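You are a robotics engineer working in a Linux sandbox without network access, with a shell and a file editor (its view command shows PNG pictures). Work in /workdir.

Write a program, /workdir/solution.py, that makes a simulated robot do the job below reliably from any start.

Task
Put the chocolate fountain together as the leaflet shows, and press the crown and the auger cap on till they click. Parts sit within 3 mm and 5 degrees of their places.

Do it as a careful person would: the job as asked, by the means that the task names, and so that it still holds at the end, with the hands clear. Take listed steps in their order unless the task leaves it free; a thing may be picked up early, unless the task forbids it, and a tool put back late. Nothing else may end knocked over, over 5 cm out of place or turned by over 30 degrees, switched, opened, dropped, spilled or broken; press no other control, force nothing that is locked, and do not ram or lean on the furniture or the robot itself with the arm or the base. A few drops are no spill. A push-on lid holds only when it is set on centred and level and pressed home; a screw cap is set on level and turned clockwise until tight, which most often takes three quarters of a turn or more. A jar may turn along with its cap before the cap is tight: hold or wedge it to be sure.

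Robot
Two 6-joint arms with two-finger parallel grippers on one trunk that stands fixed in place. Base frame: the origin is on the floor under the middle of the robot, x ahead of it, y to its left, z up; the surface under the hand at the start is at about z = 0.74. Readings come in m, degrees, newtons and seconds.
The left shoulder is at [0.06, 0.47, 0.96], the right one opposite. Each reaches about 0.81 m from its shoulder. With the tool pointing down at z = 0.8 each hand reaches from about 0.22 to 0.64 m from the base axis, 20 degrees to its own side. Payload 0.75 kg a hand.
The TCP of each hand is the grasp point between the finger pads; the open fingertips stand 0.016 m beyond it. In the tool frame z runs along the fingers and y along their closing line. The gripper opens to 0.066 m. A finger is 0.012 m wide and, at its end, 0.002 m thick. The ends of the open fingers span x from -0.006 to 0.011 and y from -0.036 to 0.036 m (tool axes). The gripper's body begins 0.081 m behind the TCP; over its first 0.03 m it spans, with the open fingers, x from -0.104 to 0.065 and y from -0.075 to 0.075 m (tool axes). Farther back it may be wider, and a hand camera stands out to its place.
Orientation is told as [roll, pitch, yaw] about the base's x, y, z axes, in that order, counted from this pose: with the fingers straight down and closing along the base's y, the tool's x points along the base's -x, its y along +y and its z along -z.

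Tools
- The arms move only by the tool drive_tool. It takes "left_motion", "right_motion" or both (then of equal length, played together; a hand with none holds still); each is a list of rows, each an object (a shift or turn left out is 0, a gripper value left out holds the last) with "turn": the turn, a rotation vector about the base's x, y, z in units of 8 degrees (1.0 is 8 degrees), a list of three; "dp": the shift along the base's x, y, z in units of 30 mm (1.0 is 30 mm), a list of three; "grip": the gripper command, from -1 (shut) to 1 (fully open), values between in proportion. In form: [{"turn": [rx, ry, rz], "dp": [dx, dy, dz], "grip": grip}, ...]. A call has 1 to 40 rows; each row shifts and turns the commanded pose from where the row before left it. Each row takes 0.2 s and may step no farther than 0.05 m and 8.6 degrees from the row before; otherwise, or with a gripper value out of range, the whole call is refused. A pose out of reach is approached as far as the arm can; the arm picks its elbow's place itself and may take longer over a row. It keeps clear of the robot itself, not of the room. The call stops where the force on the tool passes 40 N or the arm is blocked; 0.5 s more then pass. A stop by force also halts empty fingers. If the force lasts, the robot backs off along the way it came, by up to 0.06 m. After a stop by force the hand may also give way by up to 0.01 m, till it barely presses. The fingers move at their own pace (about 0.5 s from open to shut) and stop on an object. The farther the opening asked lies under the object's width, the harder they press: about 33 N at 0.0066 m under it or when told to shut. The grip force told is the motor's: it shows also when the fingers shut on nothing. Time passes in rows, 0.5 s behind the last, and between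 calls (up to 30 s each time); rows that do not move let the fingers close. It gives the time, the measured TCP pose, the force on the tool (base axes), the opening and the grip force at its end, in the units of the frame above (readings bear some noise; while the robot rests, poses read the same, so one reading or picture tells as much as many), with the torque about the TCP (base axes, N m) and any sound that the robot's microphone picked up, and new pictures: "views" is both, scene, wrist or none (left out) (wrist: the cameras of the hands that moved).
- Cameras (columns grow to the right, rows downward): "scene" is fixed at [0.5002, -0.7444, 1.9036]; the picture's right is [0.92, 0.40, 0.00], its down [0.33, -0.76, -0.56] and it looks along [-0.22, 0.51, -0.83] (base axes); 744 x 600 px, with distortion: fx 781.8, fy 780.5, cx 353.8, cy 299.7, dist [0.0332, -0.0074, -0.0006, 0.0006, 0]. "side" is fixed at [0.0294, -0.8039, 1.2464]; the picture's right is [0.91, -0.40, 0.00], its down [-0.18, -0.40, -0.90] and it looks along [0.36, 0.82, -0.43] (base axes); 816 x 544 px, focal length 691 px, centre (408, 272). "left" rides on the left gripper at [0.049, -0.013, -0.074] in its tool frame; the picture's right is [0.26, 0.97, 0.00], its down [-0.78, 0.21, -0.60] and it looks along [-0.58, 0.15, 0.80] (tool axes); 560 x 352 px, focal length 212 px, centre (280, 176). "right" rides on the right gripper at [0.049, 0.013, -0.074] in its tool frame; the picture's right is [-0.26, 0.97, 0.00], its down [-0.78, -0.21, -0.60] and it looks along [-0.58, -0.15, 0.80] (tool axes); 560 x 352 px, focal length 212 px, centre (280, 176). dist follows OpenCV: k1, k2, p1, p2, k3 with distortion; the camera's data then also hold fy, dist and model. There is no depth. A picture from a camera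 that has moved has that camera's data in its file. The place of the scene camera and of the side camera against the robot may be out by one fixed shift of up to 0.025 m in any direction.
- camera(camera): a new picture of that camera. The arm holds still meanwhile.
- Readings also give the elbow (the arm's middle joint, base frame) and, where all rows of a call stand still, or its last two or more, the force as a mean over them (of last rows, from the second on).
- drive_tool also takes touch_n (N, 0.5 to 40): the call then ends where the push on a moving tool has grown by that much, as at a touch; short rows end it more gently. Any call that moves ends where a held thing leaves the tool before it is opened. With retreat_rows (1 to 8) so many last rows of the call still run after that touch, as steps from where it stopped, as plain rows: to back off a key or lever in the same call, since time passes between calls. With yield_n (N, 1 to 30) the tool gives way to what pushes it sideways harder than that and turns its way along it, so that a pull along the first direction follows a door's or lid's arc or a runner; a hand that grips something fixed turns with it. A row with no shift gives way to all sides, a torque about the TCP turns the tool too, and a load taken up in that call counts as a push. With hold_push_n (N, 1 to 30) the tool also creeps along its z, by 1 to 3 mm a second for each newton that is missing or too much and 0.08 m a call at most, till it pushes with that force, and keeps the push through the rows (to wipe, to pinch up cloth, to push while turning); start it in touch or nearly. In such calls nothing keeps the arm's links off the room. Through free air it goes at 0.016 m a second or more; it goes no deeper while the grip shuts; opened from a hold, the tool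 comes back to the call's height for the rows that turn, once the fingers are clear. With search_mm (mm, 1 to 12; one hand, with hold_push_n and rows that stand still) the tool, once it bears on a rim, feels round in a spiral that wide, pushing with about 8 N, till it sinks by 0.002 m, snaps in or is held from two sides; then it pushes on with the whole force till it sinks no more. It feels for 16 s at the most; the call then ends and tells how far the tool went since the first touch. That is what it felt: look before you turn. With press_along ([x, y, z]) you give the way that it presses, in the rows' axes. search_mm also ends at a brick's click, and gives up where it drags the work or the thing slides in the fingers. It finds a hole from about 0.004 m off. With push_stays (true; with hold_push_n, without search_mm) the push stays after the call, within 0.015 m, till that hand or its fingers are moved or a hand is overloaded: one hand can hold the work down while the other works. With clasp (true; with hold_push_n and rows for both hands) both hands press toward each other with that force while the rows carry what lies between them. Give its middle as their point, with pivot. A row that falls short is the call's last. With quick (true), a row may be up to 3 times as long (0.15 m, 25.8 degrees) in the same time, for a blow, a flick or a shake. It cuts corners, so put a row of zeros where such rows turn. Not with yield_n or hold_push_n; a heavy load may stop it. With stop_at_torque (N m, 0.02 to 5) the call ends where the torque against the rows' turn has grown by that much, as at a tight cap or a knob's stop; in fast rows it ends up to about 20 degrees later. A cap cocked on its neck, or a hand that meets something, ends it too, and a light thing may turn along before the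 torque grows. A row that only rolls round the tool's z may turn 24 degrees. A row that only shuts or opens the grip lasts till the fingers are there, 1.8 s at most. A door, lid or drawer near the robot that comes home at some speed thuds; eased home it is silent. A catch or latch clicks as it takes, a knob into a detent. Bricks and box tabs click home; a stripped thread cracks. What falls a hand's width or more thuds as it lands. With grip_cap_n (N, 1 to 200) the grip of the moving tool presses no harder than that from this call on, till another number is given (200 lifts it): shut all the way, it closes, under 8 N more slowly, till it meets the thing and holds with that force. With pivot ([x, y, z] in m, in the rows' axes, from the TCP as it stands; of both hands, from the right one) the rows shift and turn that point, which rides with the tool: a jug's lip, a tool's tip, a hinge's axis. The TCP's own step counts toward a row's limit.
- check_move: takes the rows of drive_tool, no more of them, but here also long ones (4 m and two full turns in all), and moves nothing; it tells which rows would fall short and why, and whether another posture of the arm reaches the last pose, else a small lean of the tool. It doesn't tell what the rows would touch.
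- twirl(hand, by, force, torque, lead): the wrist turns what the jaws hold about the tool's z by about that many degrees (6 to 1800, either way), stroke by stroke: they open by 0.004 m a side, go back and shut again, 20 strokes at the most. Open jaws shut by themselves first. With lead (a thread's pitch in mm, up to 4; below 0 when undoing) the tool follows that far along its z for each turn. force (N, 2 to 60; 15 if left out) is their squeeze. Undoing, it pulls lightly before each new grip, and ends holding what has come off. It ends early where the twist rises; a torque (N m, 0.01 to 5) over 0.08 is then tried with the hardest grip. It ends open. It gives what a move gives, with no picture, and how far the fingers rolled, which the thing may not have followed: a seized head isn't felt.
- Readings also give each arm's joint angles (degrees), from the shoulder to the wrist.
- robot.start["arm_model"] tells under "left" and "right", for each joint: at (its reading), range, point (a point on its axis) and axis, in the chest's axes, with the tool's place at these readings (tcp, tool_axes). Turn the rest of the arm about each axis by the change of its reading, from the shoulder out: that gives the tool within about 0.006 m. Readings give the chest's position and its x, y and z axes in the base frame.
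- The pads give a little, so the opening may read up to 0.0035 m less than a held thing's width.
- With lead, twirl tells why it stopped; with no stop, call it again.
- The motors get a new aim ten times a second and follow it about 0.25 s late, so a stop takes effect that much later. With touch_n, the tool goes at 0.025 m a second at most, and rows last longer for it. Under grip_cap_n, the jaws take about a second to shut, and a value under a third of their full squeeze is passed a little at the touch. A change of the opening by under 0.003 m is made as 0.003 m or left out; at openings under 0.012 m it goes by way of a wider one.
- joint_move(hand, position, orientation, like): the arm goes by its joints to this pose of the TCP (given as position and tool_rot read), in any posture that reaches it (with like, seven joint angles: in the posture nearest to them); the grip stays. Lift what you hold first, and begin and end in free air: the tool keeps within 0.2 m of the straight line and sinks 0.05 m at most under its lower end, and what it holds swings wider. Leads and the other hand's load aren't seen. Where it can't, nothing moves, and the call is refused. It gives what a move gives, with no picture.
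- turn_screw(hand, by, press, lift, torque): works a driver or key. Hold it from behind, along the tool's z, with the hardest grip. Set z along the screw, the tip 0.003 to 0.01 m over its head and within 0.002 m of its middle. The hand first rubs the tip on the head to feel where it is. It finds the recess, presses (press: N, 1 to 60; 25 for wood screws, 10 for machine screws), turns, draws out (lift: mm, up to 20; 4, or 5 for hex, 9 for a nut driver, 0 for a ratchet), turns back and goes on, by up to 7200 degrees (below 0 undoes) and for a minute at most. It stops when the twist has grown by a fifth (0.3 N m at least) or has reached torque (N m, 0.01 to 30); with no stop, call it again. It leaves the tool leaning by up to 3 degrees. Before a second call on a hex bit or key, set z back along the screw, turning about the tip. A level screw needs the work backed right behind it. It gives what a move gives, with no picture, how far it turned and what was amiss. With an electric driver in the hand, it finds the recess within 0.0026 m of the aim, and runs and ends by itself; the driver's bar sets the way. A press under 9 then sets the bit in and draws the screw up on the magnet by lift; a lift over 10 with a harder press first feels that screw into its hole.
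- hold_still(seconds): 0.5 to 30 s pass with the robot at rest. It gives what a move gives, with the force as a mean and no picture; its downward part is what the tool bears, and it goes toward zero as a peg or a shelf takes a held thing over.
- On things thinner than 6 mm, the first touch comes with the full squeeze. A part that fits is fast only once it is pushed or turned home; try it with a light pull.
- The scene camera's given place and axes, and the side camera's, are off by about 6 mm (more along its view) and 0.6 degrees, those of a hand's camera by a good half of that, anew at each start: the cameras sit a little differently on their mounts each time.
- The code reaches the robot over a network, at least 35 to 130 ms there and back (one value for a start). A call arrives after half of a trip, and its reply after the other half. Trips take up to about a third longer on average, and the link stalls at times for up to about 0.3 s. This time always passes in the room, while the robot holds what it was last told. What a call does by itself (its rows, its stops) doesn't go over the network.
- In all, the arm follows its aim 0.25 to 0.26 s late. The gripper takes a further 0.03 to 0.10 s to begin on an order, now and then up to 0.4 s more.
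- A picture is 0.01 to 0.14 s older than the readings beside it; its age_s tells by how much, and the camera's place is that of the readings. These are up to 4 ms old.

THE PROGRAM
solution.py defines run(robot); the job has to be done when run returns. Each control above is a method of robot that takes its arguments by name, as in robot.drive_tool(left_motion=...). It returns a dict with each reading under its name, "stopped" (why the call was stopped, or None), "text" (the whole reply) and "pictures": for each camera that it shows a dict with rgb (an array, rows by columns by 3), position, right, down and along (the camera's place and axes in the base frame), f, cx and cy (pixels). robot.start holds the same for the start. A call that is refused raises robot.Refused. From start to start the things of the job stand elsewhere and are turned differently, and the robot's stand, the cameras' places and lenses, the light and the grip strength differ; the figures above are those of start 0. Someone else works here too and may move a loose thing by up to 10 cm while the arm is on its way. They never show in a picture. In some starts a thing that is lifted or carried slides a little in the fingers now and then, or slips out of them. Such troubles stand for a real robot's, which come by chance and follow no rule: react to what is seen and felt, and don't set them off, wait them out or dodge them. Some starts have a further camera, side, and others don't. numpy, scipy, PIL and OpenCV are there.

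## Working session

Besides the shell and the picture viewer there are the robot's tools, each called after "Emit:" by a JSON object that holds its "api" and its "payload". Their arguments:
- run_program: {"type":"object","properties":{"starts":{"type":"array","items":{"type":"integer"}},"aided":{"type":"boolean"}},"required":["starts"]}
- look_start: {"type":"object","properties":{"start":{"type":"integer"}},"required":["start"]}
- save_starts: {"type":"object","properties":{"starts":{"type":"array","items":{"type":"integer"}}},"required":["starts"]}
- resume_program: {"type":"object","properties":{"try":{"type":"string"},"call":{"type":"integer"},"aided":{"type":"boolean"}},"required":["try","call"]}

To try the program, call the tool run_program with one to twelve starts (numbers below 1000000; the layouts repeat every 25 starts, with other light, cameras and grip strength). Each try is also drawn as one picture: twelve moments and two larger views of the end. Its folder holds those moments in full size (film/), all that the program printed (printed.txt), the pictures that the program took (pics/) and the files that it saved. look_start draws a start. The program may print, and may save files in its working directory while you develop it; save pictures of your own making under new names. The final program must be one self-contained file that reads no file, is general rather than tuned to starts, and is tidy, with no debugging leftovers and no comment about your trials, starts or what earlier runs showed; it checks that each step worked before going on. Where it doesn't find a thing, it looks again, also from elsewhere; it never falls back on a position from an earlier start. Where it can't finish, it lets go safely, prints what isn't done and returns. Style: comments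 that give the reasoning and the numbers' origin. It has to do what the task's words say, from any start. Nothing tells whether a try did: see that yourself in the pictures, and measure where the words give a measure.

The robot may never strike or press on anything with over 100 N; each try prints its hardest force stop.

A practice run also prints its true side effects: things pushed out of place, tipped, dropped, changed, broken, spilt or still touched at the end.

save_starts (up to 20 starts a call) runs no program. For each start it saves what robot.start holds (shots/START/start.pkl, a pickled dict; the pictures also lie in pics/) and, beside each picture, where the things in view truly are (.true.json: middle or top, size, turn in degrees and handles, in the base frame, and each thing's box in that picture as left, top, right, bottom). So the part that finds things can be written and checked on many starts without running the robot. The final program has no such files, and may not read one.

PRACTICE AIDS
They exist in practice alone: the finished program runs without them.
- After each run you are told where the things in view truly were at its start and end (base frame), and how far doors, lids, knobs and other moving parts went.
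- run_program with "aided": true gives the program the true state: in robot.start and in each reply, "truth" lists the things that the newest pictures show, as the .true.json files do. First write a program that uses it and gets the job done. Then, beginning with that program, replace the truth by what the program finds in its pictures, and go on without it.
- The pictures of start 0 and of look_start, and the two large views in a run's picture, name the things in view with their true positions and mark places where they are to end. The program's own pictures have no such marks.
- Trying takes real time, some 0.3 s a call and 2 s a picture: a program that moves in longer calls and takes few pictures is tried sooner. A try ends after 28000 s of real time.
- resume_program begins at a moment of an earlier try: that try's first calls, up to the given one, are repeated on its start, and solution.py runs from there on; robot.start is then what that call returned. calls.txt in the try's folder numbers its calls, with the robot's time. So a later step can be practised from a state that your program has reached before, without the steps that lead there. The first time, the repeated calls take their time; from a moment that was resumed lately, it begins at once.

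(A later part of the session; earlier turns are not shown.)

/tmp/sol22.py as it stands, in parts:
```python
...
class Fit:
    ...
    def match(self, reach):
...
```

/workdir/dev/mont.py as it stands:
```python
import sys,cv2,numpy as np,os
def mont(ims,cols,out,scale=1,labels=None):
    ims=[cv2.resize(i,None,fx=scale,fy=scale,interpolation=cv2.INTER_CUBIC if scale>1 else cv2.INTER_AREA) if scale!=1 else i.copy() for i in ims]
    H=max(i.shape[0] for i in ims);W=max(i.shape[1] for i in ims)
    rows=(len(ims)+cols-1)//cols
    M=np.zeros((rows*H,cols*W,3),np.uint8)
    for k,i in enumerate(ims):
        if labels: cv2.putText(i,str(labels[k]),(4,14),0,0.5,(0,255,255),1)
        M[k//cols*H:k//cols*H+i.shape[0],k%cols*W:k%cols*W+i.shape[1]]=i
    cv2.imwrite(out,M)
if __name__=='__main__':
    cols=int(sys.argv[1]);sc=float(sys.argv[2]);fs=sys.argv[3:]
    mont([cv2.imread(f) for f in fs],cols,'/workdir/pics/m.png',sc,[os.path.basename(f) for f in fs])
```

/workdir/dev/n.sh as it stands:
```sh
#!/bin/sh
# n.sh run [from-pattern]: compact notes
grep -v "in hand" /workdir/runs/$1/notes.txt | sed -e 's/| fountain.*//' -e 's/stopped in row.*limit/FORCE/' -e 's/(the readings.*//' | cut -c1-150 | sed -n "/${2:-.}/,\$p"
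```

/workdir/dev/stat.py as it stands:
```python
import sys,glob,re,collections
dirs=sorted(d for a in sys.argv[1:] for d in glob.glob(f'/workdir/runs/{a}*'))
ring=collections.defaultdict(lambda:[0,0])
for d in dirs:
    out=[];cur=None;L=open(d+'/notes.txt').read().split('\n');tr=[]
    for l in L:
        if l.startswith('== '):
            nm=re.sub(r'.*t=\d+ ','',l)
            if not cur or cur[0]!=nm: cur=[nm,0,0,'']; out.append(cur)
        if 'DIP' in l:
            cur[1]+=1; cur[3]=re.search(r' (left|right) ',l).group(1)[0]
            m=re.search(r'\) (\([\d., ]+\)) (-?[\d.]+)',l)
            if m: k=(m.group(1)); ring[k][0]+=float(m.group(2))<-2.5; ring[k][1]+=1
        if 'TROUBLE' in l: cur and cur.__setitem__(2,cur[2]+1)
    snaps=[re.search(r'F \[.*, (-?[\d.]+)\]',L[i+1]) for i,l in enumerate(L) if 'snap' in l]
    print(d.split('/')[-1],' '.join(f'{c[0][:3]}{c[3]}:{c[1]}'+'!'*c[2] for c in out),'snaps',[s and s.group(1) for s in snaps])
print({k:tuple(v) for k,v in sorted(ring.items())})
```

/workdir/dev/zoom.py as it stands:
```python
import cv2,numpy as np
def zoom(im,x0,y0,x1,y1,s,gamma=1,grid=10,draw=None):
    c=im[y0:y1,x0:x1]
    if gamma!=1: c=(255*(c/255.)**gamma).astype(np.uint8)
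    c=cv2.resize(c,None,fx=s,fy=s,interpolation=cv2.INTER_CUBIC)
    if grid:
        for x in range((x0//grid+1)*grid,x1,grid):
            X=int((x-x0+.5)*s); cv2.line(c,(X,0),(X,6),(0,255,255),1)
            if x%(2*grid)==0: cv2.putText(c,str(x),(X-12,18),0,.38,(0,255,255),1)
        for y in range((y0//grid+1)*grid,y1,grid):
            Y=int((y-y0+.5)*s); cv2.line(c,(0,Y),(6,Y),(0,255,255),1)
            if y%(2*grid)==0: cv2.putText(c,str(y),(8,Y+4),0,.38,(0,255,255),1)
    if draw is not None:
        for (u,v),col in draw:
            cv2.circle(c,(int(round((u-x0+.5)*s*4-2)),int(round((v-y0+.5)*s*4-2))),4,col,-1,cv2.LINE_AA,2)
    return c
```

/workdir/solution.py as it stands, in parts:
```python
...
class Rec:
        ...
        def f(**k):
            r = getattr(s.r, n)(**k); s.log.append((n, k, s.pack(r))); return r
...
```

```bash
cd /workdir && python dev/stat.py 024; sh dev/n.sh 024_start9 | cut -c1-170
```

```text
024_start1 bear:1 augl:1 towr:1 larr:1 spal:1 medr:1 spar:1 smal:1 cror:1 capr:1 snaps ['26.0', '21.0']
024_start10 beal:1 augl:1 towl:1 larr:1 spar:1 medr:1 spal:1 smal:1 cror:1 capl:2 snaps ['23.0', '12.0']
024_start11 beal:1 augl:1 towl:1 larr:1 spar:1 medr:1 spal:1 smal:1! cror:1 capl:1 snaps ['24.0', '18.0']
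024_start12 bear:1 augl:1 towl:1 larr:1 spal:1 medr:1 spar:1 smal:1 cror:1 capl:1 snaps ['27.0', '22.0']
024_start13 beal:1 augr:1 towl:1 larr:1!! spar:1 medr:1 spal:1 smal:1 cror:1 capr:1 snaps ['15.0', '16.0']
024_start14 beal:1 augl:1 towl:1 larr:1 spal:1 medr:1! spar:1 smal:1 cror:1 capr:1 snaps ['24.0', '13.0']
024_start15 bear:2 augr:1 towr:1 larr:1 spar:1 medr:1 spar:1 smar:1 cror:1 capr:1 snaps ['20.0', '31.0']
024_start4 beal:1 augl:1 towl:1 larr:1 spal:1 medr:1 spar:1 smal:1 cror:1 capr:1 snaps ['23.0', '21.0']
024_start5 beal:1 augl:1 towl:1 larr:1 spal:1 medr:1 spar:1 smar:1 cror:1 cap:0!!!!!! snaps ['27.0']
024_start6 bear:1 augl:1 towl:1 larr:1 spal:1 medr:1 spar:1 smal:1 cror:1 capr:1 snaps ['28.0', '28.0']
024_start7 beal:1 augl:1 towl:1 larr:1 spal:1 medr:1 spar:1 smal:1 cror:1 capl:1 snaps ['36.0', '17.0']
024_start9 bear:1 augr:1 towl:1!!!!!! snaps []
{}
-- recover [call 0]
== [call 5] t=7 bearing
  locate True 14 views 0.80/7171 base [386.7, -98.9, 740.1] [('tow', 0.81), ('cap', 0.81), ('lar', 0.8), ('bea', 0.8), ('med', 0.78), ('cro', 0.76), (
  pick bearing right 8.0 [25.0, 0.0, 30.0] room 9.5 at [252.8, 27.5, 740.0]
  hover moved [0.8, 1.2, -0.1] 0.78/80
    settle z 8 x2 [1.0, -0.8, -0.1]
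  see  [-1.5, -3.1, 113.0] [0.3, -0.1] true [-1.0, -3.0, 113.0] tilt 1 0.79/83 0.68/21 
    settle z 108 x1 [-0.8, 1.3, -0.3]
  see  [-0.9, 1.2, 107.7] [0.3, 0.1] true [-1.0, 1.0, 107.0] tilt 1 0.77/83 0.56/22 
    settle z 106 x5 [0.1, -0.1, -0.8]
    down z 95 [-0.0, 0.0, -0.3] F [1.0, 1.8, 3.1]
  DIP bearing right [0, 0] -7.3
    down z 83 [0.2, 0.3, -0.5] F [0.7, 1.3, 2.9]
    down z 73 [0.6, 0.6, 5.5] F [-4.0, -4.3, 13.8]
  released
  see  [0.2, 0.5, 77.5] [-0.0, -0.1] true [0.0, 1.0, 78.0] tilt 0 0.72/71 0.77/43 
== [call 64] t=98 auger
  pick auger right 100.0 [40.0, 0.0, 0.0] room 31.7 at [344.0, 73.2, 740.0]
  hover moved [0.4, -0.6, 0.0] 0.78/241
    settle z 100 x2 [0.0, 1.2, 0.8]
  see  [0.5, -2.5, 109.8] [-0.2, 0.9] true [0.0, -1.0, 110.0] tilt 1 0.62/263 0.58/258 
    settle z 108 x1 [1.4, -1.6, 1.2]
  see  [1.4, -1.8, 109.2] [-0.2, 0.7] true [1.0, -1.0, 109.0] tilt 1 0.62/263 0.58/257 
    settle z 106 x4 [0.4, -0.5, -0.1]
    down z 95 [0.2, -0.3, 0.3] F [0.3, 0.7, 3.4]
  DIP auger right [0, 0] -6.7
    down z 83 [0.4, -0.2, 2.4] F [0.0, 0.8, 7.0]
  released
  see  [0.5, -0.3, 85.9] [0.0, -0.1] true [1.0, 0.0, 86.0] tilt 0 0.79/236 0.64/271 
== [call 89] t=142 tower
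  pick tower left 90.0 [45.0, 0.0, 0.0] room 23.9 at [288.6, 208.4, 740.0]
  hover moved [-1.2, -3.8, 0.2] 0.85/169
    settle z 90 x1 [-0.9, 0.5, -0.6]
  see  [7.0, -13.0, 266.5] [-3.9, 7.0] true [1.0, -1.0, 253.0] tilt 25 0.41/123 0.18/159 
    settle z 269 x5 [1.7, -0.1, 9.6]
    settle z 226 x5 [1.2, 1.1, -3.7]
  see  [27.2, -43.9, 226.8] [-14.9, 26.2] true [4.0, -4.0, 214.0] tilt 32 0.61/196 0.67/149 
    settle z 224 x5 [-11.2, 18.9, 3.9]
    down z 213 [-9.9, 15.7, 14.7] F [-6.6, 13.7, 23.2]
  DIP tower left [0, 0] 7.7
    settle z 226 x5 [-13.8, 21.0, -6.2]
  see  [3.2, -7.0, 235.6] [-8.5, 15.1] true [-9.0, 16.0, 231.0] tilt 17 0.76/223 0.70/146 
  TROUBLE the left arm didn't get to where it was sent 0.60/808
-- recover [call 132]
== [call 139] t=231 tower
    tight route -1000.0
  TROUBLE the left hand has no free way 0.60/808
-- recover [call 139]
== [call 143] t=235 tower
    tight route -1000.0
  TROUBLE the left hand has no free way 0.60/808
-- recover [call 143]
== [call 147] t=239 tower
    tight route -1000.0
  TROUBLE the left hand has no free way 0.60/808
-- recover [call 147]
== [call 151] t=242 tower
    tight route -1000.0
  TROUBLE the left hand has no free way 0.60/808
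-- recover [call 151]
== [call 155] t=246 tower
    tight route -1000.0
  TROUBLE the left hand has no free way 0.60/808
-- recover [call 155]
  set down at [287.4, 204.6, 740.2]
    settle z 5 x2 [-0.4, 0.1, -0.9]
    down z -4 [-0.8, 0.3, 0.6] F [0.7, -1.3, 1.5]
```

View /workdir/runs/024_start9/film.png

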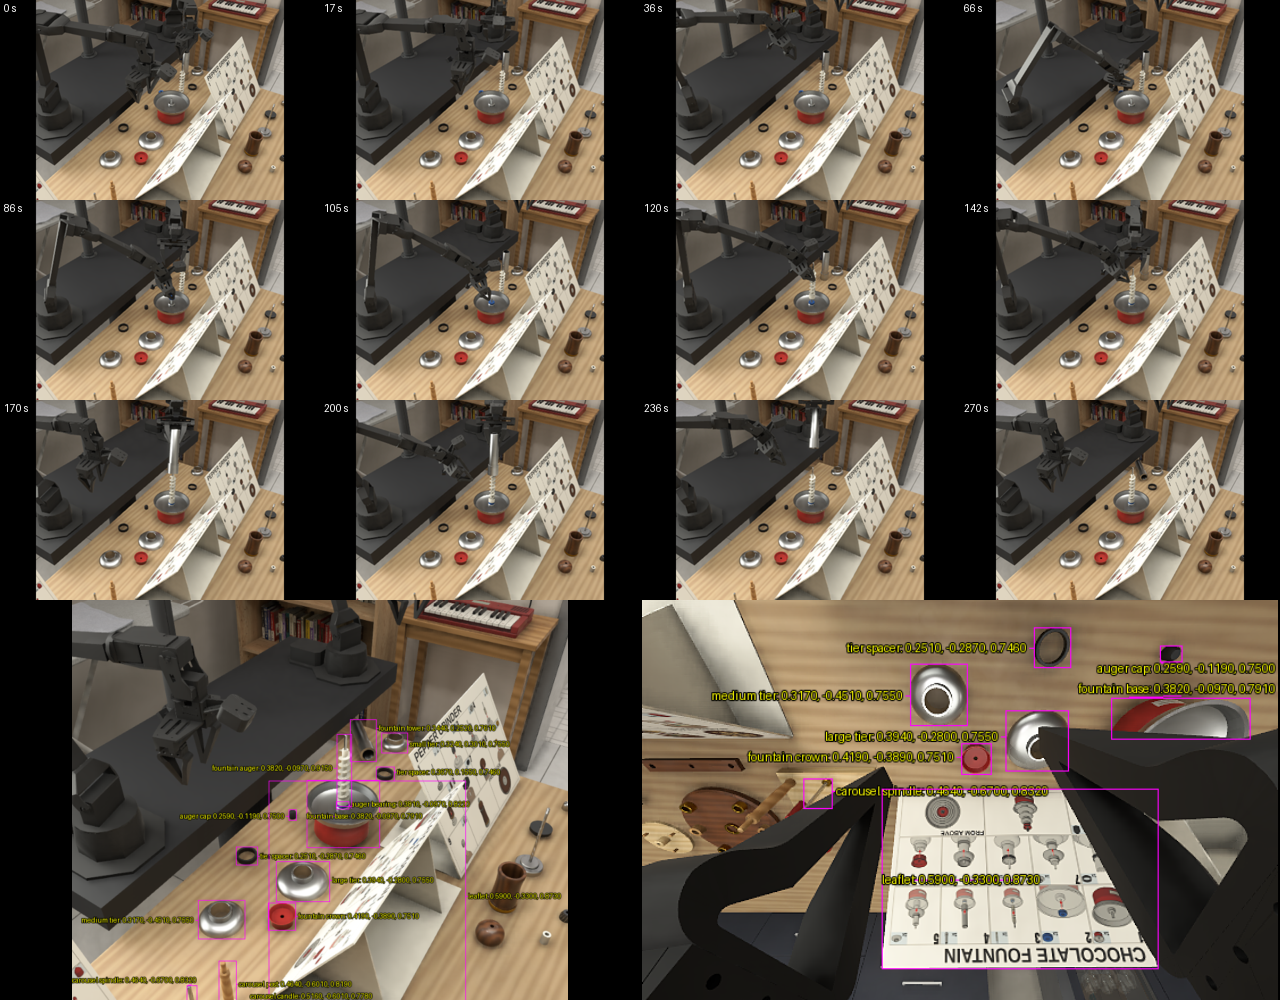

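```bash
cd /workdir && sed -n '/tower$/,$p' runs/024_start9/notes.txt | head -24 | cut -c1-200; sed -n '88,112p' runs/024_start9/calls.txt | cut -c1-200; ls runs/024_start9/pics | tail -12; cat dev/play.py
```

```text
== [call 89] t=142 tower
  pick tower left 90.0 [45.0, 0.0, 0.0] room 23.9 at [288.6, 208.4, 740.0]
  hover moved [-1.2, -3.8, 0.2] 0.85/169
    settle z 90 x1 [-0.9, 0.5, -0.6]
  in hand [23.3, 1.8, -17.6] turn [0.6, 25.2, 2.2] 0.22/197 w 34.7
  in hand [-2.5, -0.7, 16.2] turn [0.1, -7.7, -0.5] 0.24/142 w 34.7
  see  [7.0, -13.0, 266.5] [-3.9, 7.0] true [1.0, -1.0, 253.0] tilt 25 0.41/123 0.18/159 | fountain 0.00/0 0.78/349 inn [0.1, 0.2, -0.0] [-0.1, 0.3, 0.5]
    settle z 269 x5 [1.7, -0.1, 9.6]
    settle z 226 x5 [1.2, 1.1, -3.7]
  in hand [-22.2, 0.3, 37.8] turn [-0.5, -24.3, -0.5] 0.26/146 w 34.7
  see  [27.2, -43.9, 226.8] [-14.9, 26.2] true [4.0, -4.0, 214.0] tilt 32 0.61/196 0.67/149 | fountain 0.18/10 0.59/370 inn [-0.3, -0.1, 0.2] [0.3, -0.3, -0.1]
    settle z 224 x5 [-11.2, 18.9, 3.9]
    down z 213 [-9.9, 15.7, 14.7] F [-6.6, 13.7, 23.2]
  DIP tower left [0, 0] 7.7
    settle z 226 x5 [-13.8, 21.0, -6.2]
  in hand [-34.4, -0.2, 1.7] turn [0.1, -16.3, 0.0] 0.34/96 w 35.0
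  see  [3.2, -7.0, 235.6] [-8.5, 15.1] true [-9.0, 16.0, 231.0] tilt 17 0.76/223 0.70/146 | fountain 0.65/81 0.45/358 inn [0.6, -0.3, 0.7] [-0.4, 0.6, -0.2]
  TROUBLE the left arm didn't get to where it was sent 0.60/808
-- recover [call 132]
== [call 139] t=231 tower
    tight route -1000.0
  TROUBLE the left hand has no free way 0.60/808
-- recover [call 139]
== [call 143] t=235 tower
88 142.1 s camera
89 142.2 s camera
90 148.7 s drive_tool
91 152.8 s drive_tool
92 153.7 s joint_move
93 154.6 s joint_move
94 155.5 s joint_move
95 155.6 s camera
96 158.0 s drive_tool
97 159.3 s drive_tool
98 161.2 s drive_tool
99 161.3 s camera
100 162.5 s joint_move
101 163.4 s joint_move
102 164.2 s joint_move
103 170.0 s drive_tool
104 174.8 s drive_tool
105 174.8 s camera
106 174.9 s camera
107 177.2 s drive_tool
108 179.0 s drive_tool
109 180.8 s drive_tool
110 182.6 s drive_tool
111 184.3 s drive_tool
112 186.7 s drive_tool
128_left.json
128_left.png
129_right.json
129_right.png
142_left.json
142_left.png
143_right.json
143_right.png
157_left.json
157_left.png
158_right.json
158_right.png
"""offline replay of the present build against a logged try: play(run, call) -> job, with FITS collected"""
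import sys,glob,pickle,json,os
sys.path.insert(0,'/workdir/dev')
os.environ.setdefault('NOTES','/tmp/notes.txt')
exec(compile(open(os.environ.get('SOL','/workdir/solution.py')).read(),'solution.py','exec'))
from zoom import zoom
from mont import mont
np.set_printoptions(suppress=True,linewidth=200)
def bgr(v): return (v.rgb[:,:,::-1]*255).astype(np.uint8)
def overlay(fit,view,s=3,box=None,gamma=.8,bodies=None,pad=12):
    d=[];P=[]
    for m in fit.matches:
        if m['view'] is view and (bodies is None or m['body'] in bodies):
            ok=m['clear']*np.exp(-(m.get('rest',m['offset'])/.8)**2); px=m['pixels']
            d+=[(p,(0,255,0) if o>.5 else (0,255,255) if o>.15 else (0,0,255)) for p,o in zip(px,ok)]; P.append(px)
    if box is None:
        if not P: return bgr(view)
        P=np.vstack(P); box=np.r_[np.maximum(P.min(0)-pad,0),np.minimum(P.max(0)+pad,view.size)].astype(int)
    if s>20: s=min(8,s/max(box[2]-box[0],box[3]-box[1]))
    return zoom(bgr(view),*box,s,gamma,0,d)
def unpack(r):
    r=dict(r)
    if r.get('pictures'): r['pictures']={k:dict(p,rgb=cv2.imdecode(p['rgb'],1)) for k,p in r['pictures'].items()}
    return r
class Done(BaseException): pass
def rundir(name): return sorted(glob.glob(f'/workdir/runs/{name}*' if '_' not in name else f'/workdir/runs/{name}'))[-1]
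def log(name): return pickle.load(open(rundir(name)+'/log.pkl','rb'))
class Tape:
    Refused=RuntimeError
    def __init__(s,name,call=0,last=1e9):
        s.dir=rundir(name); s.L=log(name); first=min([int(f.split('_')[-1][:-4]) for f in glob.glob(s.dir+'/state_*.pkl')]+[1e9]) if 'RESUME = (' in open(s.dir+'/solution.py').read() else 0
        s.first=first; s.i=call-first; s.start=unpack(s.L[0][2]); s.last=last-first
    def __getattr__(s,n):
        def f(**k):
            if s.i+1>=len(s.L) or s.i>=s.last: raise Done
            if n!='camera':
                if s.L[s.i+1][0]=='camera': return {'stopped':None,'text':'',**{a:b for l in s.L[max(0,s.i-3):s.i+1] for a,b in l[2].items() if a!='pictures'}}
                s.i+=1; return unpack(s.L[s.i][2])
            r={}
            while True:
                s.i+=1
                if s.i>=len(s.L): raise Done
                r.update(s.L[s.i][2])
                if s.L[s.i][0]=='camera' and s.L[s.i][1]==k: return unpack(r)
        return f
FITS=[]; _init=Fit.__init__
def _hook(self,*a,**k):
    _init(self,*a,**k); FITS.append(self)
    if 'TAPE' in globals(): self.call=TAPE.i+TAPE.first
Fit.__init__=_hook
def play(name,call=0,last=1e9,prep=None):
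    global TAPE; TAPE=t=Tape(name,call,last); job=None
    try:
        job=load_state(f'{t.dir}/state_{call}.pkl',t) if call else Job(t)
        if prep: prep(job)
        job.work()
    except (Done,SystemExit): pass
    return job
def show(fits,cols=2,s=760,out='/workdir/pics/m.png',**k):
    mont([overlay(f,v,s,**k) for f in fits for v in f.views],cols,out,1,[f'{getattr(f,"call","")} {getattr(getattr(v,"arm",0),"name","")} {sup(f,None,v)}' for f in fits for v in f.views])
```

```bash
cd /workdir && cat > dev/pic.py <<'E'
"""pic.py run call call ...: montage of the pictures at these calls, with truth"""
import sys; sys.path.insert(0,'/workdir/dev')
import pickle,glob,cv2,numpy as np
from mont import mont
d='/workdir/runs/'+sys.argv[1]; L=pickle.load(open(d+'/log.pkl','rb'))
first=min([int(f.split('_')[-1][:-4]) for f in glob.glob(d+'/state_*.pkl')]) if 'RESUME = (' in open(d+'/solution.py').read() else 0
ims=[];names=[]
a=sys.argv[2:]
calls=[c for x in a for c in (range(int(x.split('-')[0]),int(x.split('-')[1])+1) if '-' in x else [int(x)])]
for c in calls:
    for k,p in (L[c-first][2].get('pictures') or {}).items():
        ims.append(cv2.imdecode(p['rgb'],1)[:,:,::-1].copy()); names.append(f'{c} {k}')
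mont(ims,3 if len(ims)>4 else 2,'/workdir/pics/m.png',1,names)
E
python dev/pic.py 024_start9 95-106; python - <<'E'
import pickle
L=pickle.load(open('/workdir/runs/024_start9/log.pkl','rb'))
for i in range(94,107):
    r=L[i][2]; print(i,L[i][0],r.get('left_position'),r.get('left_tool_rot'),r.get('left_grip_width'),r.get('left_grasp_force'),r.get('left_force'),[ (t['centre'],t.get('tilt')) for t in r.get('truth',[]) if 'tower' in t['name']])
E
```

```text
94 joint_move [0.2617, 0.2281, 0.875] [0.0, -46.3, -50.0] 0.054 0.1 [-0.3, -1.4, 3.5] [([0.29, 0.208, 0.824], 0)]
95 camera None None None None None [([0.29, 0.208, 0.824], 0)]
96 drive_tool [0.2765, 0.1987, 0.8422] [1.4, -46.1, -54.3] 0.054 0.0 [0.8, -1.1, 3.8] [([0.29, 0.208, 0.824], 0)]
97 drive_tool [0.2773, 0.1982, 0.8419] [1.4, -46.4, -54.3] 0.035 33.1 [-0.1, -0.2, 5.7] [([0.289, 0.206, 0.825], 1)]
98 drive_tool [0.2782, 0.1997, 0.8832] [2.5, -46.1, -54.7] 0.0347 33.0 [-0.5, -0.5, -8.1] [([0.287, 0.206, 0.837], 0)]
99 camera None None None None None [([0.287, 0.206, 0.837], 0)]
100 joint_move [0.2813, 0.1994, 0.9068] [2.3, -46.0, -54.1] 0.0347 32.8 [0.9, -0.9, -8.2] [([0.289, 0.205, 0.86], 1)]
101 joint_move [0.2806, 0.1989, 0.9309] [3.4, -46.1, -55.3] 0.0347 33.5 [0.6, 0.7, -6.9] [([0.29, 0.206, 0.884], 1)]
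102 joint_move [0.2812, 0.1998, 0.9548] [3.4, -46.0, -55.1] 0.0347 32.4 [-0.4, -0.8, -6.4] [([0.292, 0.208, 0.908], 1)]
103 drive_tool [0.3658, -0.0893, 1.119] [3.0, -71.1, -64.1] 0.0347 32.6 [-0.7, -0.9, 1.8] [([0.386, -0.101, 1.079], 25)]
104 drive_tool [0.3656, -0.0891, 1.1171] [2.8, -71.0, -63.9] 0.0347 32.8 [-1.2, -0.1, 1.8] [([0.386, -0.101, 1.077], 25)]
105 camera None None None None None [([0.386, -0.101, 1.077], 25)]
106 camera None None None None None [([0.386, -0.101, 1.077], 25)]
```

View /workdir/pics/m.png

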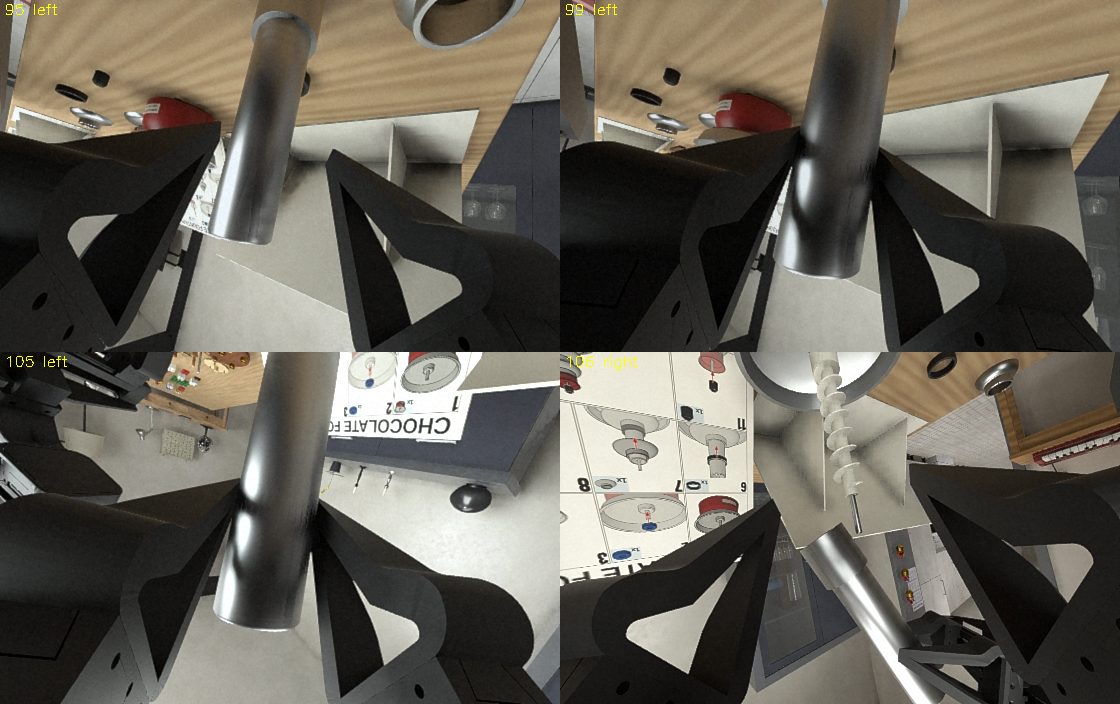

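```bash
cd /workdir && python - <<'E'
import glob,re,numpy as np
for d in sorted(glob.glob('runs/022*')+glob.glob('runs/024*')):
    cur='';k=0
    for l in open(d+'/notes.txt'):
        if l.startswith('  pick'): cur=l.split(' room')[0].strip(); k=0
        m=re.match(r'  in hand (\[.*?\]) turn (\[.*?\]) ([\d.]+)/(\d+)',l)
        if m:
            k+=1; s=np.array(eval(m[1])); t=np.array(eval(m[2]))
            if np.linalg.norm(s)>4.5 or abs(t[:2]).max()>4 or float(m[3])<.42: print(d[5:],cur,k,l.strip())
E
```

```text
022_start0 pick auger left 100.0 [40.0, 0.0, 30.0] 1 in hand [4.1, 1.3, 3.9] turn [-5.6, 0.2, -6.0] 0.21/278 w 25.0
022_start0 pick large tier right 25.0 [43.0, 0.0, 0.0] 6 in hand [0.9, 0.3, -1.7] turn [-0.5, 4.8, 0.5] 0.49/295 w 43.4
022_start0 pick medium tier right 25.0 [30.0, 0.0, 0.0] 5 in hand [1.5, 0.1, -1.2] turn [-0.1, 5.1, 0.0] 0.55/301 w 45.1
022_start0 pick spacer left 8.5 [40.0, 0.0, -45.0] 1 in hand [-6.9, 0.8, 5.5] turn [-0.9, -0.3, -1.3] 0.21/247 w 43.2
022_start8 pick auger left 120.0 [35.0, 0.0, 0.0] 2 in hand [-1.0, 0.4, 1.0] turn [-8.0, -0.6, -10.9] 0.61/221 w 25.4
022_start8 pick spacer left 8.5 [40.0, 0.0, 0.0] 5 in hand [-0.1, 0.0, 0.2] turn [0.7, 6.3, -0.7] 0.42/212 w 43.1
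022_start8 pick spacer left 8.5 [40.0, 0.0, 0.0] 7 in hand [-0.7, 0.2, 0.7] turn [0.1, 5.0, -0.3] 0.42/234 w 42.8
024_start1 pick auger left 100.0 [40.0, 0.0, 0.0] 2 in hand [0.2, 0.1, -0.3] turn [-4.8, 0.6, -5.6] 0.65/295 w 25.5
024_start10 pick auger left 120.0 [35.0, 0.0, 0.0] 3 in hand [1.2, -0.3, -1.3] turn [6.5, 1.0, 8.7] 0.65/225 w 25.5
024_start11 pick bearing left 8.0 [35.0, 0.0, 0.0] 2 in hand [1.4, -0.2, 3.3] turn [2.5, -1.5, -1.8] 0.29/93 w 24.0
024_start11 pick spacer left 8.5 [45.0, 0.0, 0.0] 2 in hand [1.9, 0.2, 5.8] turn [0.3, -3.2, -0.8] 0.36/242 w 42.7
024_start12 pick auger left 120.0 [40.0, 0.0, 15.0] 1 in hand [0.9, -0.1, -1.8] turn [6.5, 1.1, 7.5] 0.64/226 w 25.2
024_start12 pick auger left 120.0 [40.0, 0.0, 15.0] 2 in hand [-1.2, 0.0, 1.3] turn [-6.3, -1.1, -7.3] 0.73/221 w 25.2
024_start14 pick auger left 100.0 [40.0, 0.0, 30.0] 2 in hand [-0.9, 0.4, 8.4] turn [-1.5, -2.0, -1.8] 0.26/235 w 24.8
024_start15 pick bearing right 8.0 [30.0, 0.0, 45.0] 4 in hand [-1.7, -1.2, 4.7] turn [3.4, 18.1, -1.3] 0.40/95 w 25.0
024_start5 pick auger left 100.0 [40.0, 0.0, 0.0] 2 in hand [0.6, -0.1, -0.7] turn [-6.1, 0.7, -7.4] 0.56/265 w 25.3
024_start5 pick tower left 90.0 [55.0, 0.0, 0.0] 2 in hand [3.9, 0.6, 3.6] turn [-0.2, -0.8, 0.3] 0.73/127 w 34.8
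024_start6 pick auger left 120.0 [40.0, 0.0, 15.0] 2 in hand [-1.3, 0.4, 1.8] turn [-4.8, -1.2, -5.3] 0.73/218 w 25.1
024_start7 pick auger left 100.0 [40.0, 0.0, 30.0] 1 in hand [1.9, -1.6, -1.5] turn [5.5, 1.6, 5.6] 0.60/248 w 25.5
024_start9 pick auger right 100.0 [40.0, 0.0, 0.0] 2 in hand [0.3, -0.2, -0.7] turn [8.8, 0.7, 10.3] 0.62/262 w 25.5
024_start9 pick tower left 90.0 [45.0, 0.0, 0.0] 1 in hand [23.3, 1.8, -17.6] turn [0.6, 25.2, 2.2] 0.22/197 w 34.7
024_start9 pick tower left 90.0 [45.0, 0.0, 0.0] 2 in hand [-2.5, -0.7, 16.2] turn [0.1, -7.7, -0.5] 0.24/142 w 34.7
024_start9 pick tower left 90.0 [45.0, 0.0, 0.0] 3 in hand [-22.2, 0.3, 37.8] turn [-0.5, -24.3, -0.5] 0.26/146 w 34.7
024_start9 pick tower left 90.0 [45.0, 0.0, 0.0] 4 in hand [-34.4, -0.2, 1.7] turn [0.1, -16.3, 0.0] 0.34/96 w 35.0
```

```bash
cd /workdir && sh dev/n.sh 024_start11 'small tier$' | head -32; echo; sh dev/n.sh 024_start5 'cap$' | head -8; echo;  sh dev/n.sh 024_start13 'large tier$' | head -22; echo; sh dev/n.sh 024_start14 'medium tier$' | head -12
```

```text
== [call 322] t=458 small tier
  pick small tier left 25.0 [40.0, 0.0, 0.0] room 54.0 at [379.3, 360.9, 740.0]
  hover moved [0.5, 0.1, 0.2] 0.74/240
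    settle z 25 x2 [-0.2, -0.6, -0.3]
  !! drive_tool FORCE at 40 N 
  TROUBLE the left arm was stopped (FORCE at 40 N 
-- recover [call 332]
== [call 344] t=492 small tier
  pick small tier left 25.0 [40.0, 0.0, 0.0] room 54.4 at [379.7, 361.1, 740.2]
  hover moved [-0.3, -0.6, 0.1] 0.74/234
    settle z 25 x1 [0.9, -0.2, -1.0]
  see  [-1.4, -0.3, 274.4] [-0.2, -0.2] true [-2.0, -1.0, 274.0] tilt 0 0.70/324 0.71/119 
    settle z 269 x1 [-0.1, 1.0, -0.3]
    settle z 240 x1 [0.5, 0.1, 0.4]
  see  [-0.0, 0.2, 240.2] [-0.0, -0.2] true [0.0, -1.0, 240.0] tilt 0 0.69/325 0.69/108 
    settle z 235 x1 [-0.7, -0.6, 0.4]
    down z 236 [0.7, 2.2, -2.5] F [-3.4, 3.3, -0.4]
    down z 231 [1.5, 2.5, -3.6] F [-3.7, 3.8, 0.3]
    down z 227 [1.0, 0.5, -2.8] F [-3.0, 2.6, -0.2]
  DIP small tier left [0, 0] -9.8
    down z 212 [1.0, 0.3, 0.6] F [-0.3, 0.7, 1.9]
    down z 201 [0.5, -0.1, 0.1] F [-0.3, -0.8, 2.5]
    down z 189 [1.0, -0.8, 1.7] F [-0.4, -0.1, 4.6]
  released
  see  [0.1, 0.0, 190.0] [-0.2, 0.0] true [0.0, -1.0, 190.0] tilt 0 0.72/198 0.69/117 
== [call 377] t=536 crown
  pick crown right 20.0 [40.0, 0.0, 0.0] room 21.4 at [513.0, -354.6, 740.0]
  hover moved [0.5, 0.2, -0.0] 0.81/198
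    settle z 20 x1 [0.8, 0.4, 0.7]
  see  [1.3, -2.0, 273.0] [0.6, 0.2] true [1.0, -3.0, 272.0] tilt 1 0.73/250 0.81/79 
    settle z 269 x3 [-0.3, 0.5, 1.3]
    settle z 259 x2 [-0.6, -0.3, 0.8]

== [call 387] t=644 cap
  pick cap left 15.0 [45.0, 0.0, -60.0] room 25.4 at [224.8, -17.1, 740.0]
  hover moved [-0.4, -3.2, 0.1] 0.92/50
    settle z 15 x1 [0.6, 0.1, -0.4]
    tight route -1000.0
  TROUBLE the left hand has no free way 0.83/54
-- recover [call 394]
== [call 400] t=672 cap

== [call 128] t=196 large tier
  pick large tier right 25.0 [43.0, 0.0, 0.0] room 50.2 at [427.7, -185.1, 740.0]
  hover moved [1.1, -0.5, -0.1] 0.73/249
    settle z 25 x1 [0.7, 0.7, -0.9]
  TROUBLE the large tier is gone from the hand 0.73/249
-- recover [call 139]
  !! drive_tool stopped in row 1 (right hand): the held thing left the tool; the commanded pose is now the measured one None
  TROUBLE the left arm was stopped (stopped in row 1 (right hand): the held thing left the tool; the commanded pose is now the measured one) 0.73/249
-- recover [call 140]
== [call 153] t=231 large tier
  locate True 14 views 0.81/6088 base [380.5, -11.5, 739.9] [('med', 0.87), ('sma', 0.85), ('cap', 0.82), ('lar', 0.81), ('spa', 0.74), ('cro', 0.73),
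  pick large tier right 25.0 [43.0, 0.0, 0.0] room 52.3 at [431.3, -192.0, 740.0]
  hover moved [1.9, 0.5, 0.0] 0.72/256
    settle z 25 x1 [-0.1, 0.0, 0.5]
  see  [-0.6, 1.8, 271.3] [-0.1, -0.3] true [-1.0, 1.0, 271.0] tilt 1 0.68/283 0.83/116 
    settle z 269 x1 [-1.0, 0.4, -1.2]
    settle z 240 x1 [-0.3, -0.5, -1.3]
  see  [-0.6, -0.8, 238.4] [0.2, -0.1] true [-1.0, -1.0, 238.0] tilt 0 0.70/283 0.72/149 
    settle z 235 x2 [-0.7, 0.3, -0.6]
    down z 236 [-1.7, -0.2, -2.8] F [0.7, -0.2, 1.1]
    down z 230 [-1.9, -1.7, -4.5] F [-2.8, -3.1, 0.1]
    down z 227 [0.4, -0.7, -1.4] F [-0.2, -0.7, 3.7]

== [call 214] t=318 medium tier
  pick medium tier right 25.0 [35.0, 0.0, 0.0] room 18.5 at [305.1, -240.9, 740.0]
  hover moved [0.4, 0.8, -0.1] 0.72/261
    settle z 25 x2 [-0.4, -0.7, -0.5]
  !! drive_tool stopped in row 4 (right hand): the held thing left the tool; the commanded pose is now the measured one None
  TROUBLE the right arm was stopped (stopped in row 4 (right hand): the held thing left the tool; the commanded pose is now the measured one) 0.72/261
-- recover [call 224]
== [call 236] t=352 medium tier
  locate True 14 views 0.74/6079 base [391.4, 49.2, 740.0] [('sma', 0.86), ('med', 0.77), ('cap', 0.7), ('spa', 0.68), ('cro', 0.66)] offsets [[0.6, 0
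  pick medium tier right 25.0 [35.0, 0.0, 0.0] room 18.5 at [306.2, -241.3, 740.0]
  hover moved [0.4, 0.6, -0.1] 0.75/261
    settle z 25 x3 [0.2, 0.7, 0.3]
```

```bash
cd /workdir && python - <<'E'
import pickle,numpy as np
L=pickle.load(open('/workdir/runs/024_start11/log.pkl','rb'))
for i in range(326,336):
    r=L[i][2]; print(i,L[i][0],len(L[i][1].get('left_motion',[])),r.get('left_position'),r.get('left_tool_rot'),r.get('left_grip_width'),r.get('left_grasp_force'),r.get('left_force'),r.get('stopped'),[ (t['centre'],t.get('tilt')) for t in r.get('truth',[]) if 'small' in t['name']])
print(L[332][1]); print(L[332][2]['text'][:900])
E
python dev/pic.py 024_start11 326-332
```

```text
326 joint_move 0 [0.345, 0.3765, 0.8528] [5.8, -37.6, -27.6] 0.0638 0.1 [1.4, 0.6, 4.0] None [([0.374, 0.364, 0.755], 0)]
327 joint_move 0 [0.3453, 0.3766, 0.8295] [5.8, -37.6, -27.5] 0.0638 0.0 [1.1, -0.8, 3.7] None [([0.374, 0.364, 0.755], 0)]
328 drive_tool 1 [0.3448, 0.377, 0.8052] [5.9, -37.6, -27.6] 0.0638 0.0 [0.6, -0.3, 3.3] None [([0.374, 0.364, 0.755], 0)]
329 camera 0 None None None None None None [([0.374, 0.364, 0.755], 0)]
330 drive_tool 9 [0.3718, 0.3651, 0.7714] [5.5, -37.9, -28.0] 0.0638 0.0 [1.1, -0.5, 2.9] None [([0.374, 0.364, 0.755], 0)]
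331 drive_tool 6 [0.3722, 0.3658, 0.7709] [5.5, -37.8, -27.3] 0.0638 0.0 [0.1, -0.1, 3.6] None [([0.374, 0.364, 0.755], 0)]
332 drive_tool 3 [0.3724, 0.3656, 0.7713] [5.4, -37.9, -26.9] 0.0445 32.8 [1.1, -2.0, 0.2] stopped in row 1 (left hand): the force on the tool passed its limit at 40 N (the readings are from after the stop); the commanded pose is now the measured one [([0.374, 0.364, 0.755], 0)]
333 drive_tool 0 [0.3724, 0.3656, 0.7713] [5.4, -37.9, -26.9] 0.0445 33.3 [1.6, -0.2, -1.0] None [([0.374, 0.364, 0.755], 0)]
334 joint_move 0 [0.3724, 0.3656, 0.7713] [5.4, -37.9, -27.0] 0.0445 33.3 [0.9, -1.4, -0.3] None [([0.374, 0.364, 0.755], 0)]
335 drive_tool 3 [0.3723, 0.3657, 0.7712] [5.3, -37.8, -27.1] 0.0626 0.1 [-1.4, -0.5, -1.5] None [([0.374, 0.364, 0.755], 0)]
{'left_motion': [{'grip': -1.0}, {'dp': [0.0, 0.0, 0.0], 'turn': [0.0, 0.0, 0.0]}, {'dp': [0.0, 0.0, 0.0], 'turn': [0.0, 0.0, 0.0]}]}
time_s: 478.2
left_position: [0.3724, 0.3656, 0.7713]
left_tool_rot: [5.4, -37.9, -26.9]
left_force: [1.1, -2.0, 0.2]
left_mean force: [0.11, 0.41, 5.77]
left_ft_torque: [-0.02, 0.16, 0.01]
left_grip_width: 0.0445
left_grasp_force: 32.8
left_joint angles: [18.7, 19.1, 0.0, 151.0, 0.6, -28.3, -7.1]
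left_elbow: [0.2061, 0.421, 1.2241]
right_position: [0.2791, -0.4128, 1.0679]
right_tool_rot: [-2.1, -1.3, 14.7]
right_force: [1.1, 1.8, 1.6]
right_mean force: [2.63, 1.59, 0.61]
right_ft_torque: [-0.06, 0.17, 0.0]
right_grip_width: 0.0641
right_grasp_force: 0.0
right_joint angles: [16.6, -26.0, 0.0, 113.7, -2.2, 91.0, 1.8]
right_elbow: [-0.0149, -0.492, 1.2561]
left joints allow a turn about the tool's z of: [170.0, -180.0]
chest position: [-0.0001, 0.0001, 0.9598]
chest axes: [[1.0, 0.0, 0.0], [0.0, 1.0, 0.0], [0.0, 0.0, 1.0]]
stops so far: 1, the hardest at 40 N
stopped in row 1 (left hand):
```

```bash
cd /workdir && python - <<'E'
import glob,re,numpy as np
for d in sorted(glob.glob('runs/022*')+glob.glob('runs/024*')):
    L=open(d+'/notes.txt').read().split('\n')
    for i,l in enumerate(L):
        if l.startswith('  pick'): cur=l.split(' room')[0].strip(); k=0
        m=re.match(r'  in hand (\[.*?\]) turn (\[.*?\]) ([\d.]+)/(\d+)',l)
        if m:
            k+=1
            if float(m[3])<.41 and 'start9' not in d:
                print(d[5:],cur,k); print('\n'.join(x[:110] for x in L[i:i+5] if 'settle' not in x))
E
```

```text
022_start0 pick auger left 100.0 [40.0, 0.0, 30.0] 1
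  in hand [4.1, 1.3, 3.9] turn [-5.6, 0.2, -6.0] 0.21/278 w 25.0
  set down at [250.0, 120.0, 740.0]
    down z -4 [1.8, -3.2, 3.8] F [0.0, 0.9, 13.0]
  pick bearing left 8.0 [40.0, 0.0, 30.0] room 13.5 at [425.1, 184.2, 740.0]
022_start0 pick spacer left 8.5 [40.0, 0.0, -45.0] 1
  in hand [-6.9, 0.8, 5.5] turn [-0.9, -0.3, -1.3] 0.21/247 w 43.2
  in hand [-0.1, 0.2, 0.1] turn [-0.5, -0.5, 0.4] 0.61/206 w 43.2
  see  [-0.3, -0.2, 275.4] [-1.0, -0.2] true [-1.0, 1.0, 275.0] tilt 1 0.61/210 0.74/43 | fountain 0.65/113 0.
024_start11 pick bearing left 8.0 [35.0, 0.0, 0.0] 2
  in hand [1.4, -0.2, 3.3] turn [2.5, -1.5, -1.8] 0.29/93 w 24.0
  see  [-4.5, 1.2, 105.3] [1.8, 2.7] true [-5.0, 1.0, 105.0] tilt 3 0.76/99 0.63/21 | fountain 0.80/317 0.74/3
  in hand [-0.0, -0.0, 0.0] turn [0.0, -0.1, -0.0] 0.75/99 w 24.0
  see  [-0.7, -0.9, 105.8] [-0.4, -0.1] true [-1.0, -1.0, 105.0] tilt 2 0.75/99 0.61/20 | fountain 0.79/315 0.
024_start11 pick spacer left 8.5 [45.0, 0.0, 0.0] 2
  in hand [1.9, 0.2, 5.8] turn [0.3, -3.2, -0.8] 0.36/242 w 42.7
  see  [0.2, 1.9, 269.9] [-1.4, 3.1] true [-1.0, 3.0, 270.0] tilt 3 0.65/243 0.59/77 | fountain 0.69/85 0.67/2
  in hand [0.1, 0.1, -0.1] turn [0.0, 0.1, 0.0] 0.67/226 w 42.7
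024_start14 pick auger left 100.0 [40.0, 0.0, 30.0] 2
  in hand [-0.9, 0.4, 8.4] turn [-1.5, -2.0, -1.8] 0.26/235 w 24.8
  see  [1.7, -3.0, 107.0] [-0.7, 1.2] true [1.0, -1.0, 108.0] tilt 2 0.73/271 0.61/254 | fountain 0.88/111 0.7
  in hand [0.0, 0.0, -0.0] turn [0.6, 0.0, 0.8] 0.75/271 w 24.8
  see  [0.9, 1.2, 107.2] [0.0, -0.0] true [1.0, 2.0, 108.0] tilt 0 0.74/270 0.63/251 | fountain 0.87/115 0.76/
024_start15 pick bearing right 8.0 [30.0, 0.0, 45.0] 4
  in hand [-1.7, -1.2, 4.7] turn [3.4, 18.1, -1.3] 0.40/95 w 25.0
  see  [0.7, -0.1, 107.1] [11.1, 15.3] true [1.0, 0.0, 107.0] tilt 19 0.79/91 0.27/20 | fountain 0.90/322 0.78
    down z 95 [0.6, -0.2, -0.2] F [1.4, 0.3, 3.3]
  DIP bearing right [0, 0] -7.2
```

```bash
cd /workdir && cat > dev/jumps.py <<'E'
import sys,pickle,glob,numpy as np
for d in sorted(x for a in sys.argv[1:] for x in glob.glob(f'/workdir/runs/{a}*')):
    L=pickle.load(open(d+'/log.pkl','rb')); last={}; rd={}
    for i,(n,k,r) in enumerate(L):
        prev=dict(rd); rd.update(r)
        for t in r.get('truth',[]):
            if 'spacer' in t['name']: 
                key=min([q for q in last if q.startswith('tier spacer')],key=lambda q:np.linalg.norm(last[q][0]-t['centre']),default=None)
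                if key is None or (len([q for q in last if q.startswith('tier spacer')])<2 and np.linalg.norm(last[key][0]-t['centre'])>.02): key='tier spacer%d'%i+str(t['centre'])
            else: key=t['name']
            if key.startswith('carousel') or key.startswith('leaflet') or 'pepper' in key or 'mill' in key: continue
            c=np.array(t['centre'])
            if key in last and np.linalg.norm(c-last[key][0])>.012 and abs(c[2]-last[key][0][2])<.003 and c[2]<.84:
                print(d[-11:],key,'calls',last[key][1],i,n,last[key][0],'->',c,'L',prev.get('left_position'),rd['left_position'],'R',prev.get('right_position'),rd['right_position'])
            last[key]=(c,i)
E
python dev/jumps.py 01 02 2>&1 | cut -c1-260
```

```text
Traceback (most recent call last):
  File "/workdir/dev/jumps.py", line 3, in <module>
    L=pickle.load(open(d+'/log.pkl','rb')); last={}; rd={}
                  ~~~~^^^^^^^^^^^^^^^^^^^
FileNotFoundError: [Errno 2] No such file or directory: '/workdir/runs/014_start16/log.pkl'
```

```bash
cd /workdir && python dev/jumps.py 022 024 2>&1 | cut -c1-260
```

```text
/022_start0 auger cap calls 438 439 joint_move [ 0.405 -0.273  0.75 ] -> [ 0.41  -0.257  0.75 ] L [0.278, 0.4136, 1.0701] [0.2779, 0.4136, 1.0701] R [0.3848, -0.2845, 0.8253] [0.3853, -0.2842, 0.8007]
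/022_start0 auger cap calls 439 440 camera [ 0.41  -0.257  0.75 ] -> [ 0.425 -0.218  0.75 ] L [0.2779, 0.4136, 1.0701] [0.2779, 0.4136, 1.0701] R [0.3853, -0.2842, 0.8007] [0.3853, -0.2842, 0.8007]
/022_start0 auger cap calls 440 441 drive_tool [ 0.425 -0.218  0.75 ] -> [ 0.434 -0.194  0.75 ] L [0.2779, 0.4136, 1.0701] [0.2778, 0.4137, 1.07] R [0.3853, -0.2842, 0.8007] [0.3852, -0.2841, 0.8002]
/022_start2 auger bearing calls 37 38 drive_tool [0.43  0.258 0.744] -> [0.424 0.237 0.744] L [0.273, 0.4119, 1.0741] [0.3943, 0.2524, 0.7944] R [0.2733, -0.4126, 1.0699] [0.2731, -0.4125, 1.073]
/022_start2 auger bearing calls 38 39 camera [0.424 0.237 0.744] -> [0.417 0.21  0.744] L [0.3943, 0.2524, 0.7944] [0.3943, 0.2524, 0.7944] R [0.2731, -0.4125, 1.073] [0.2731, -0.4125, 1.073]
```

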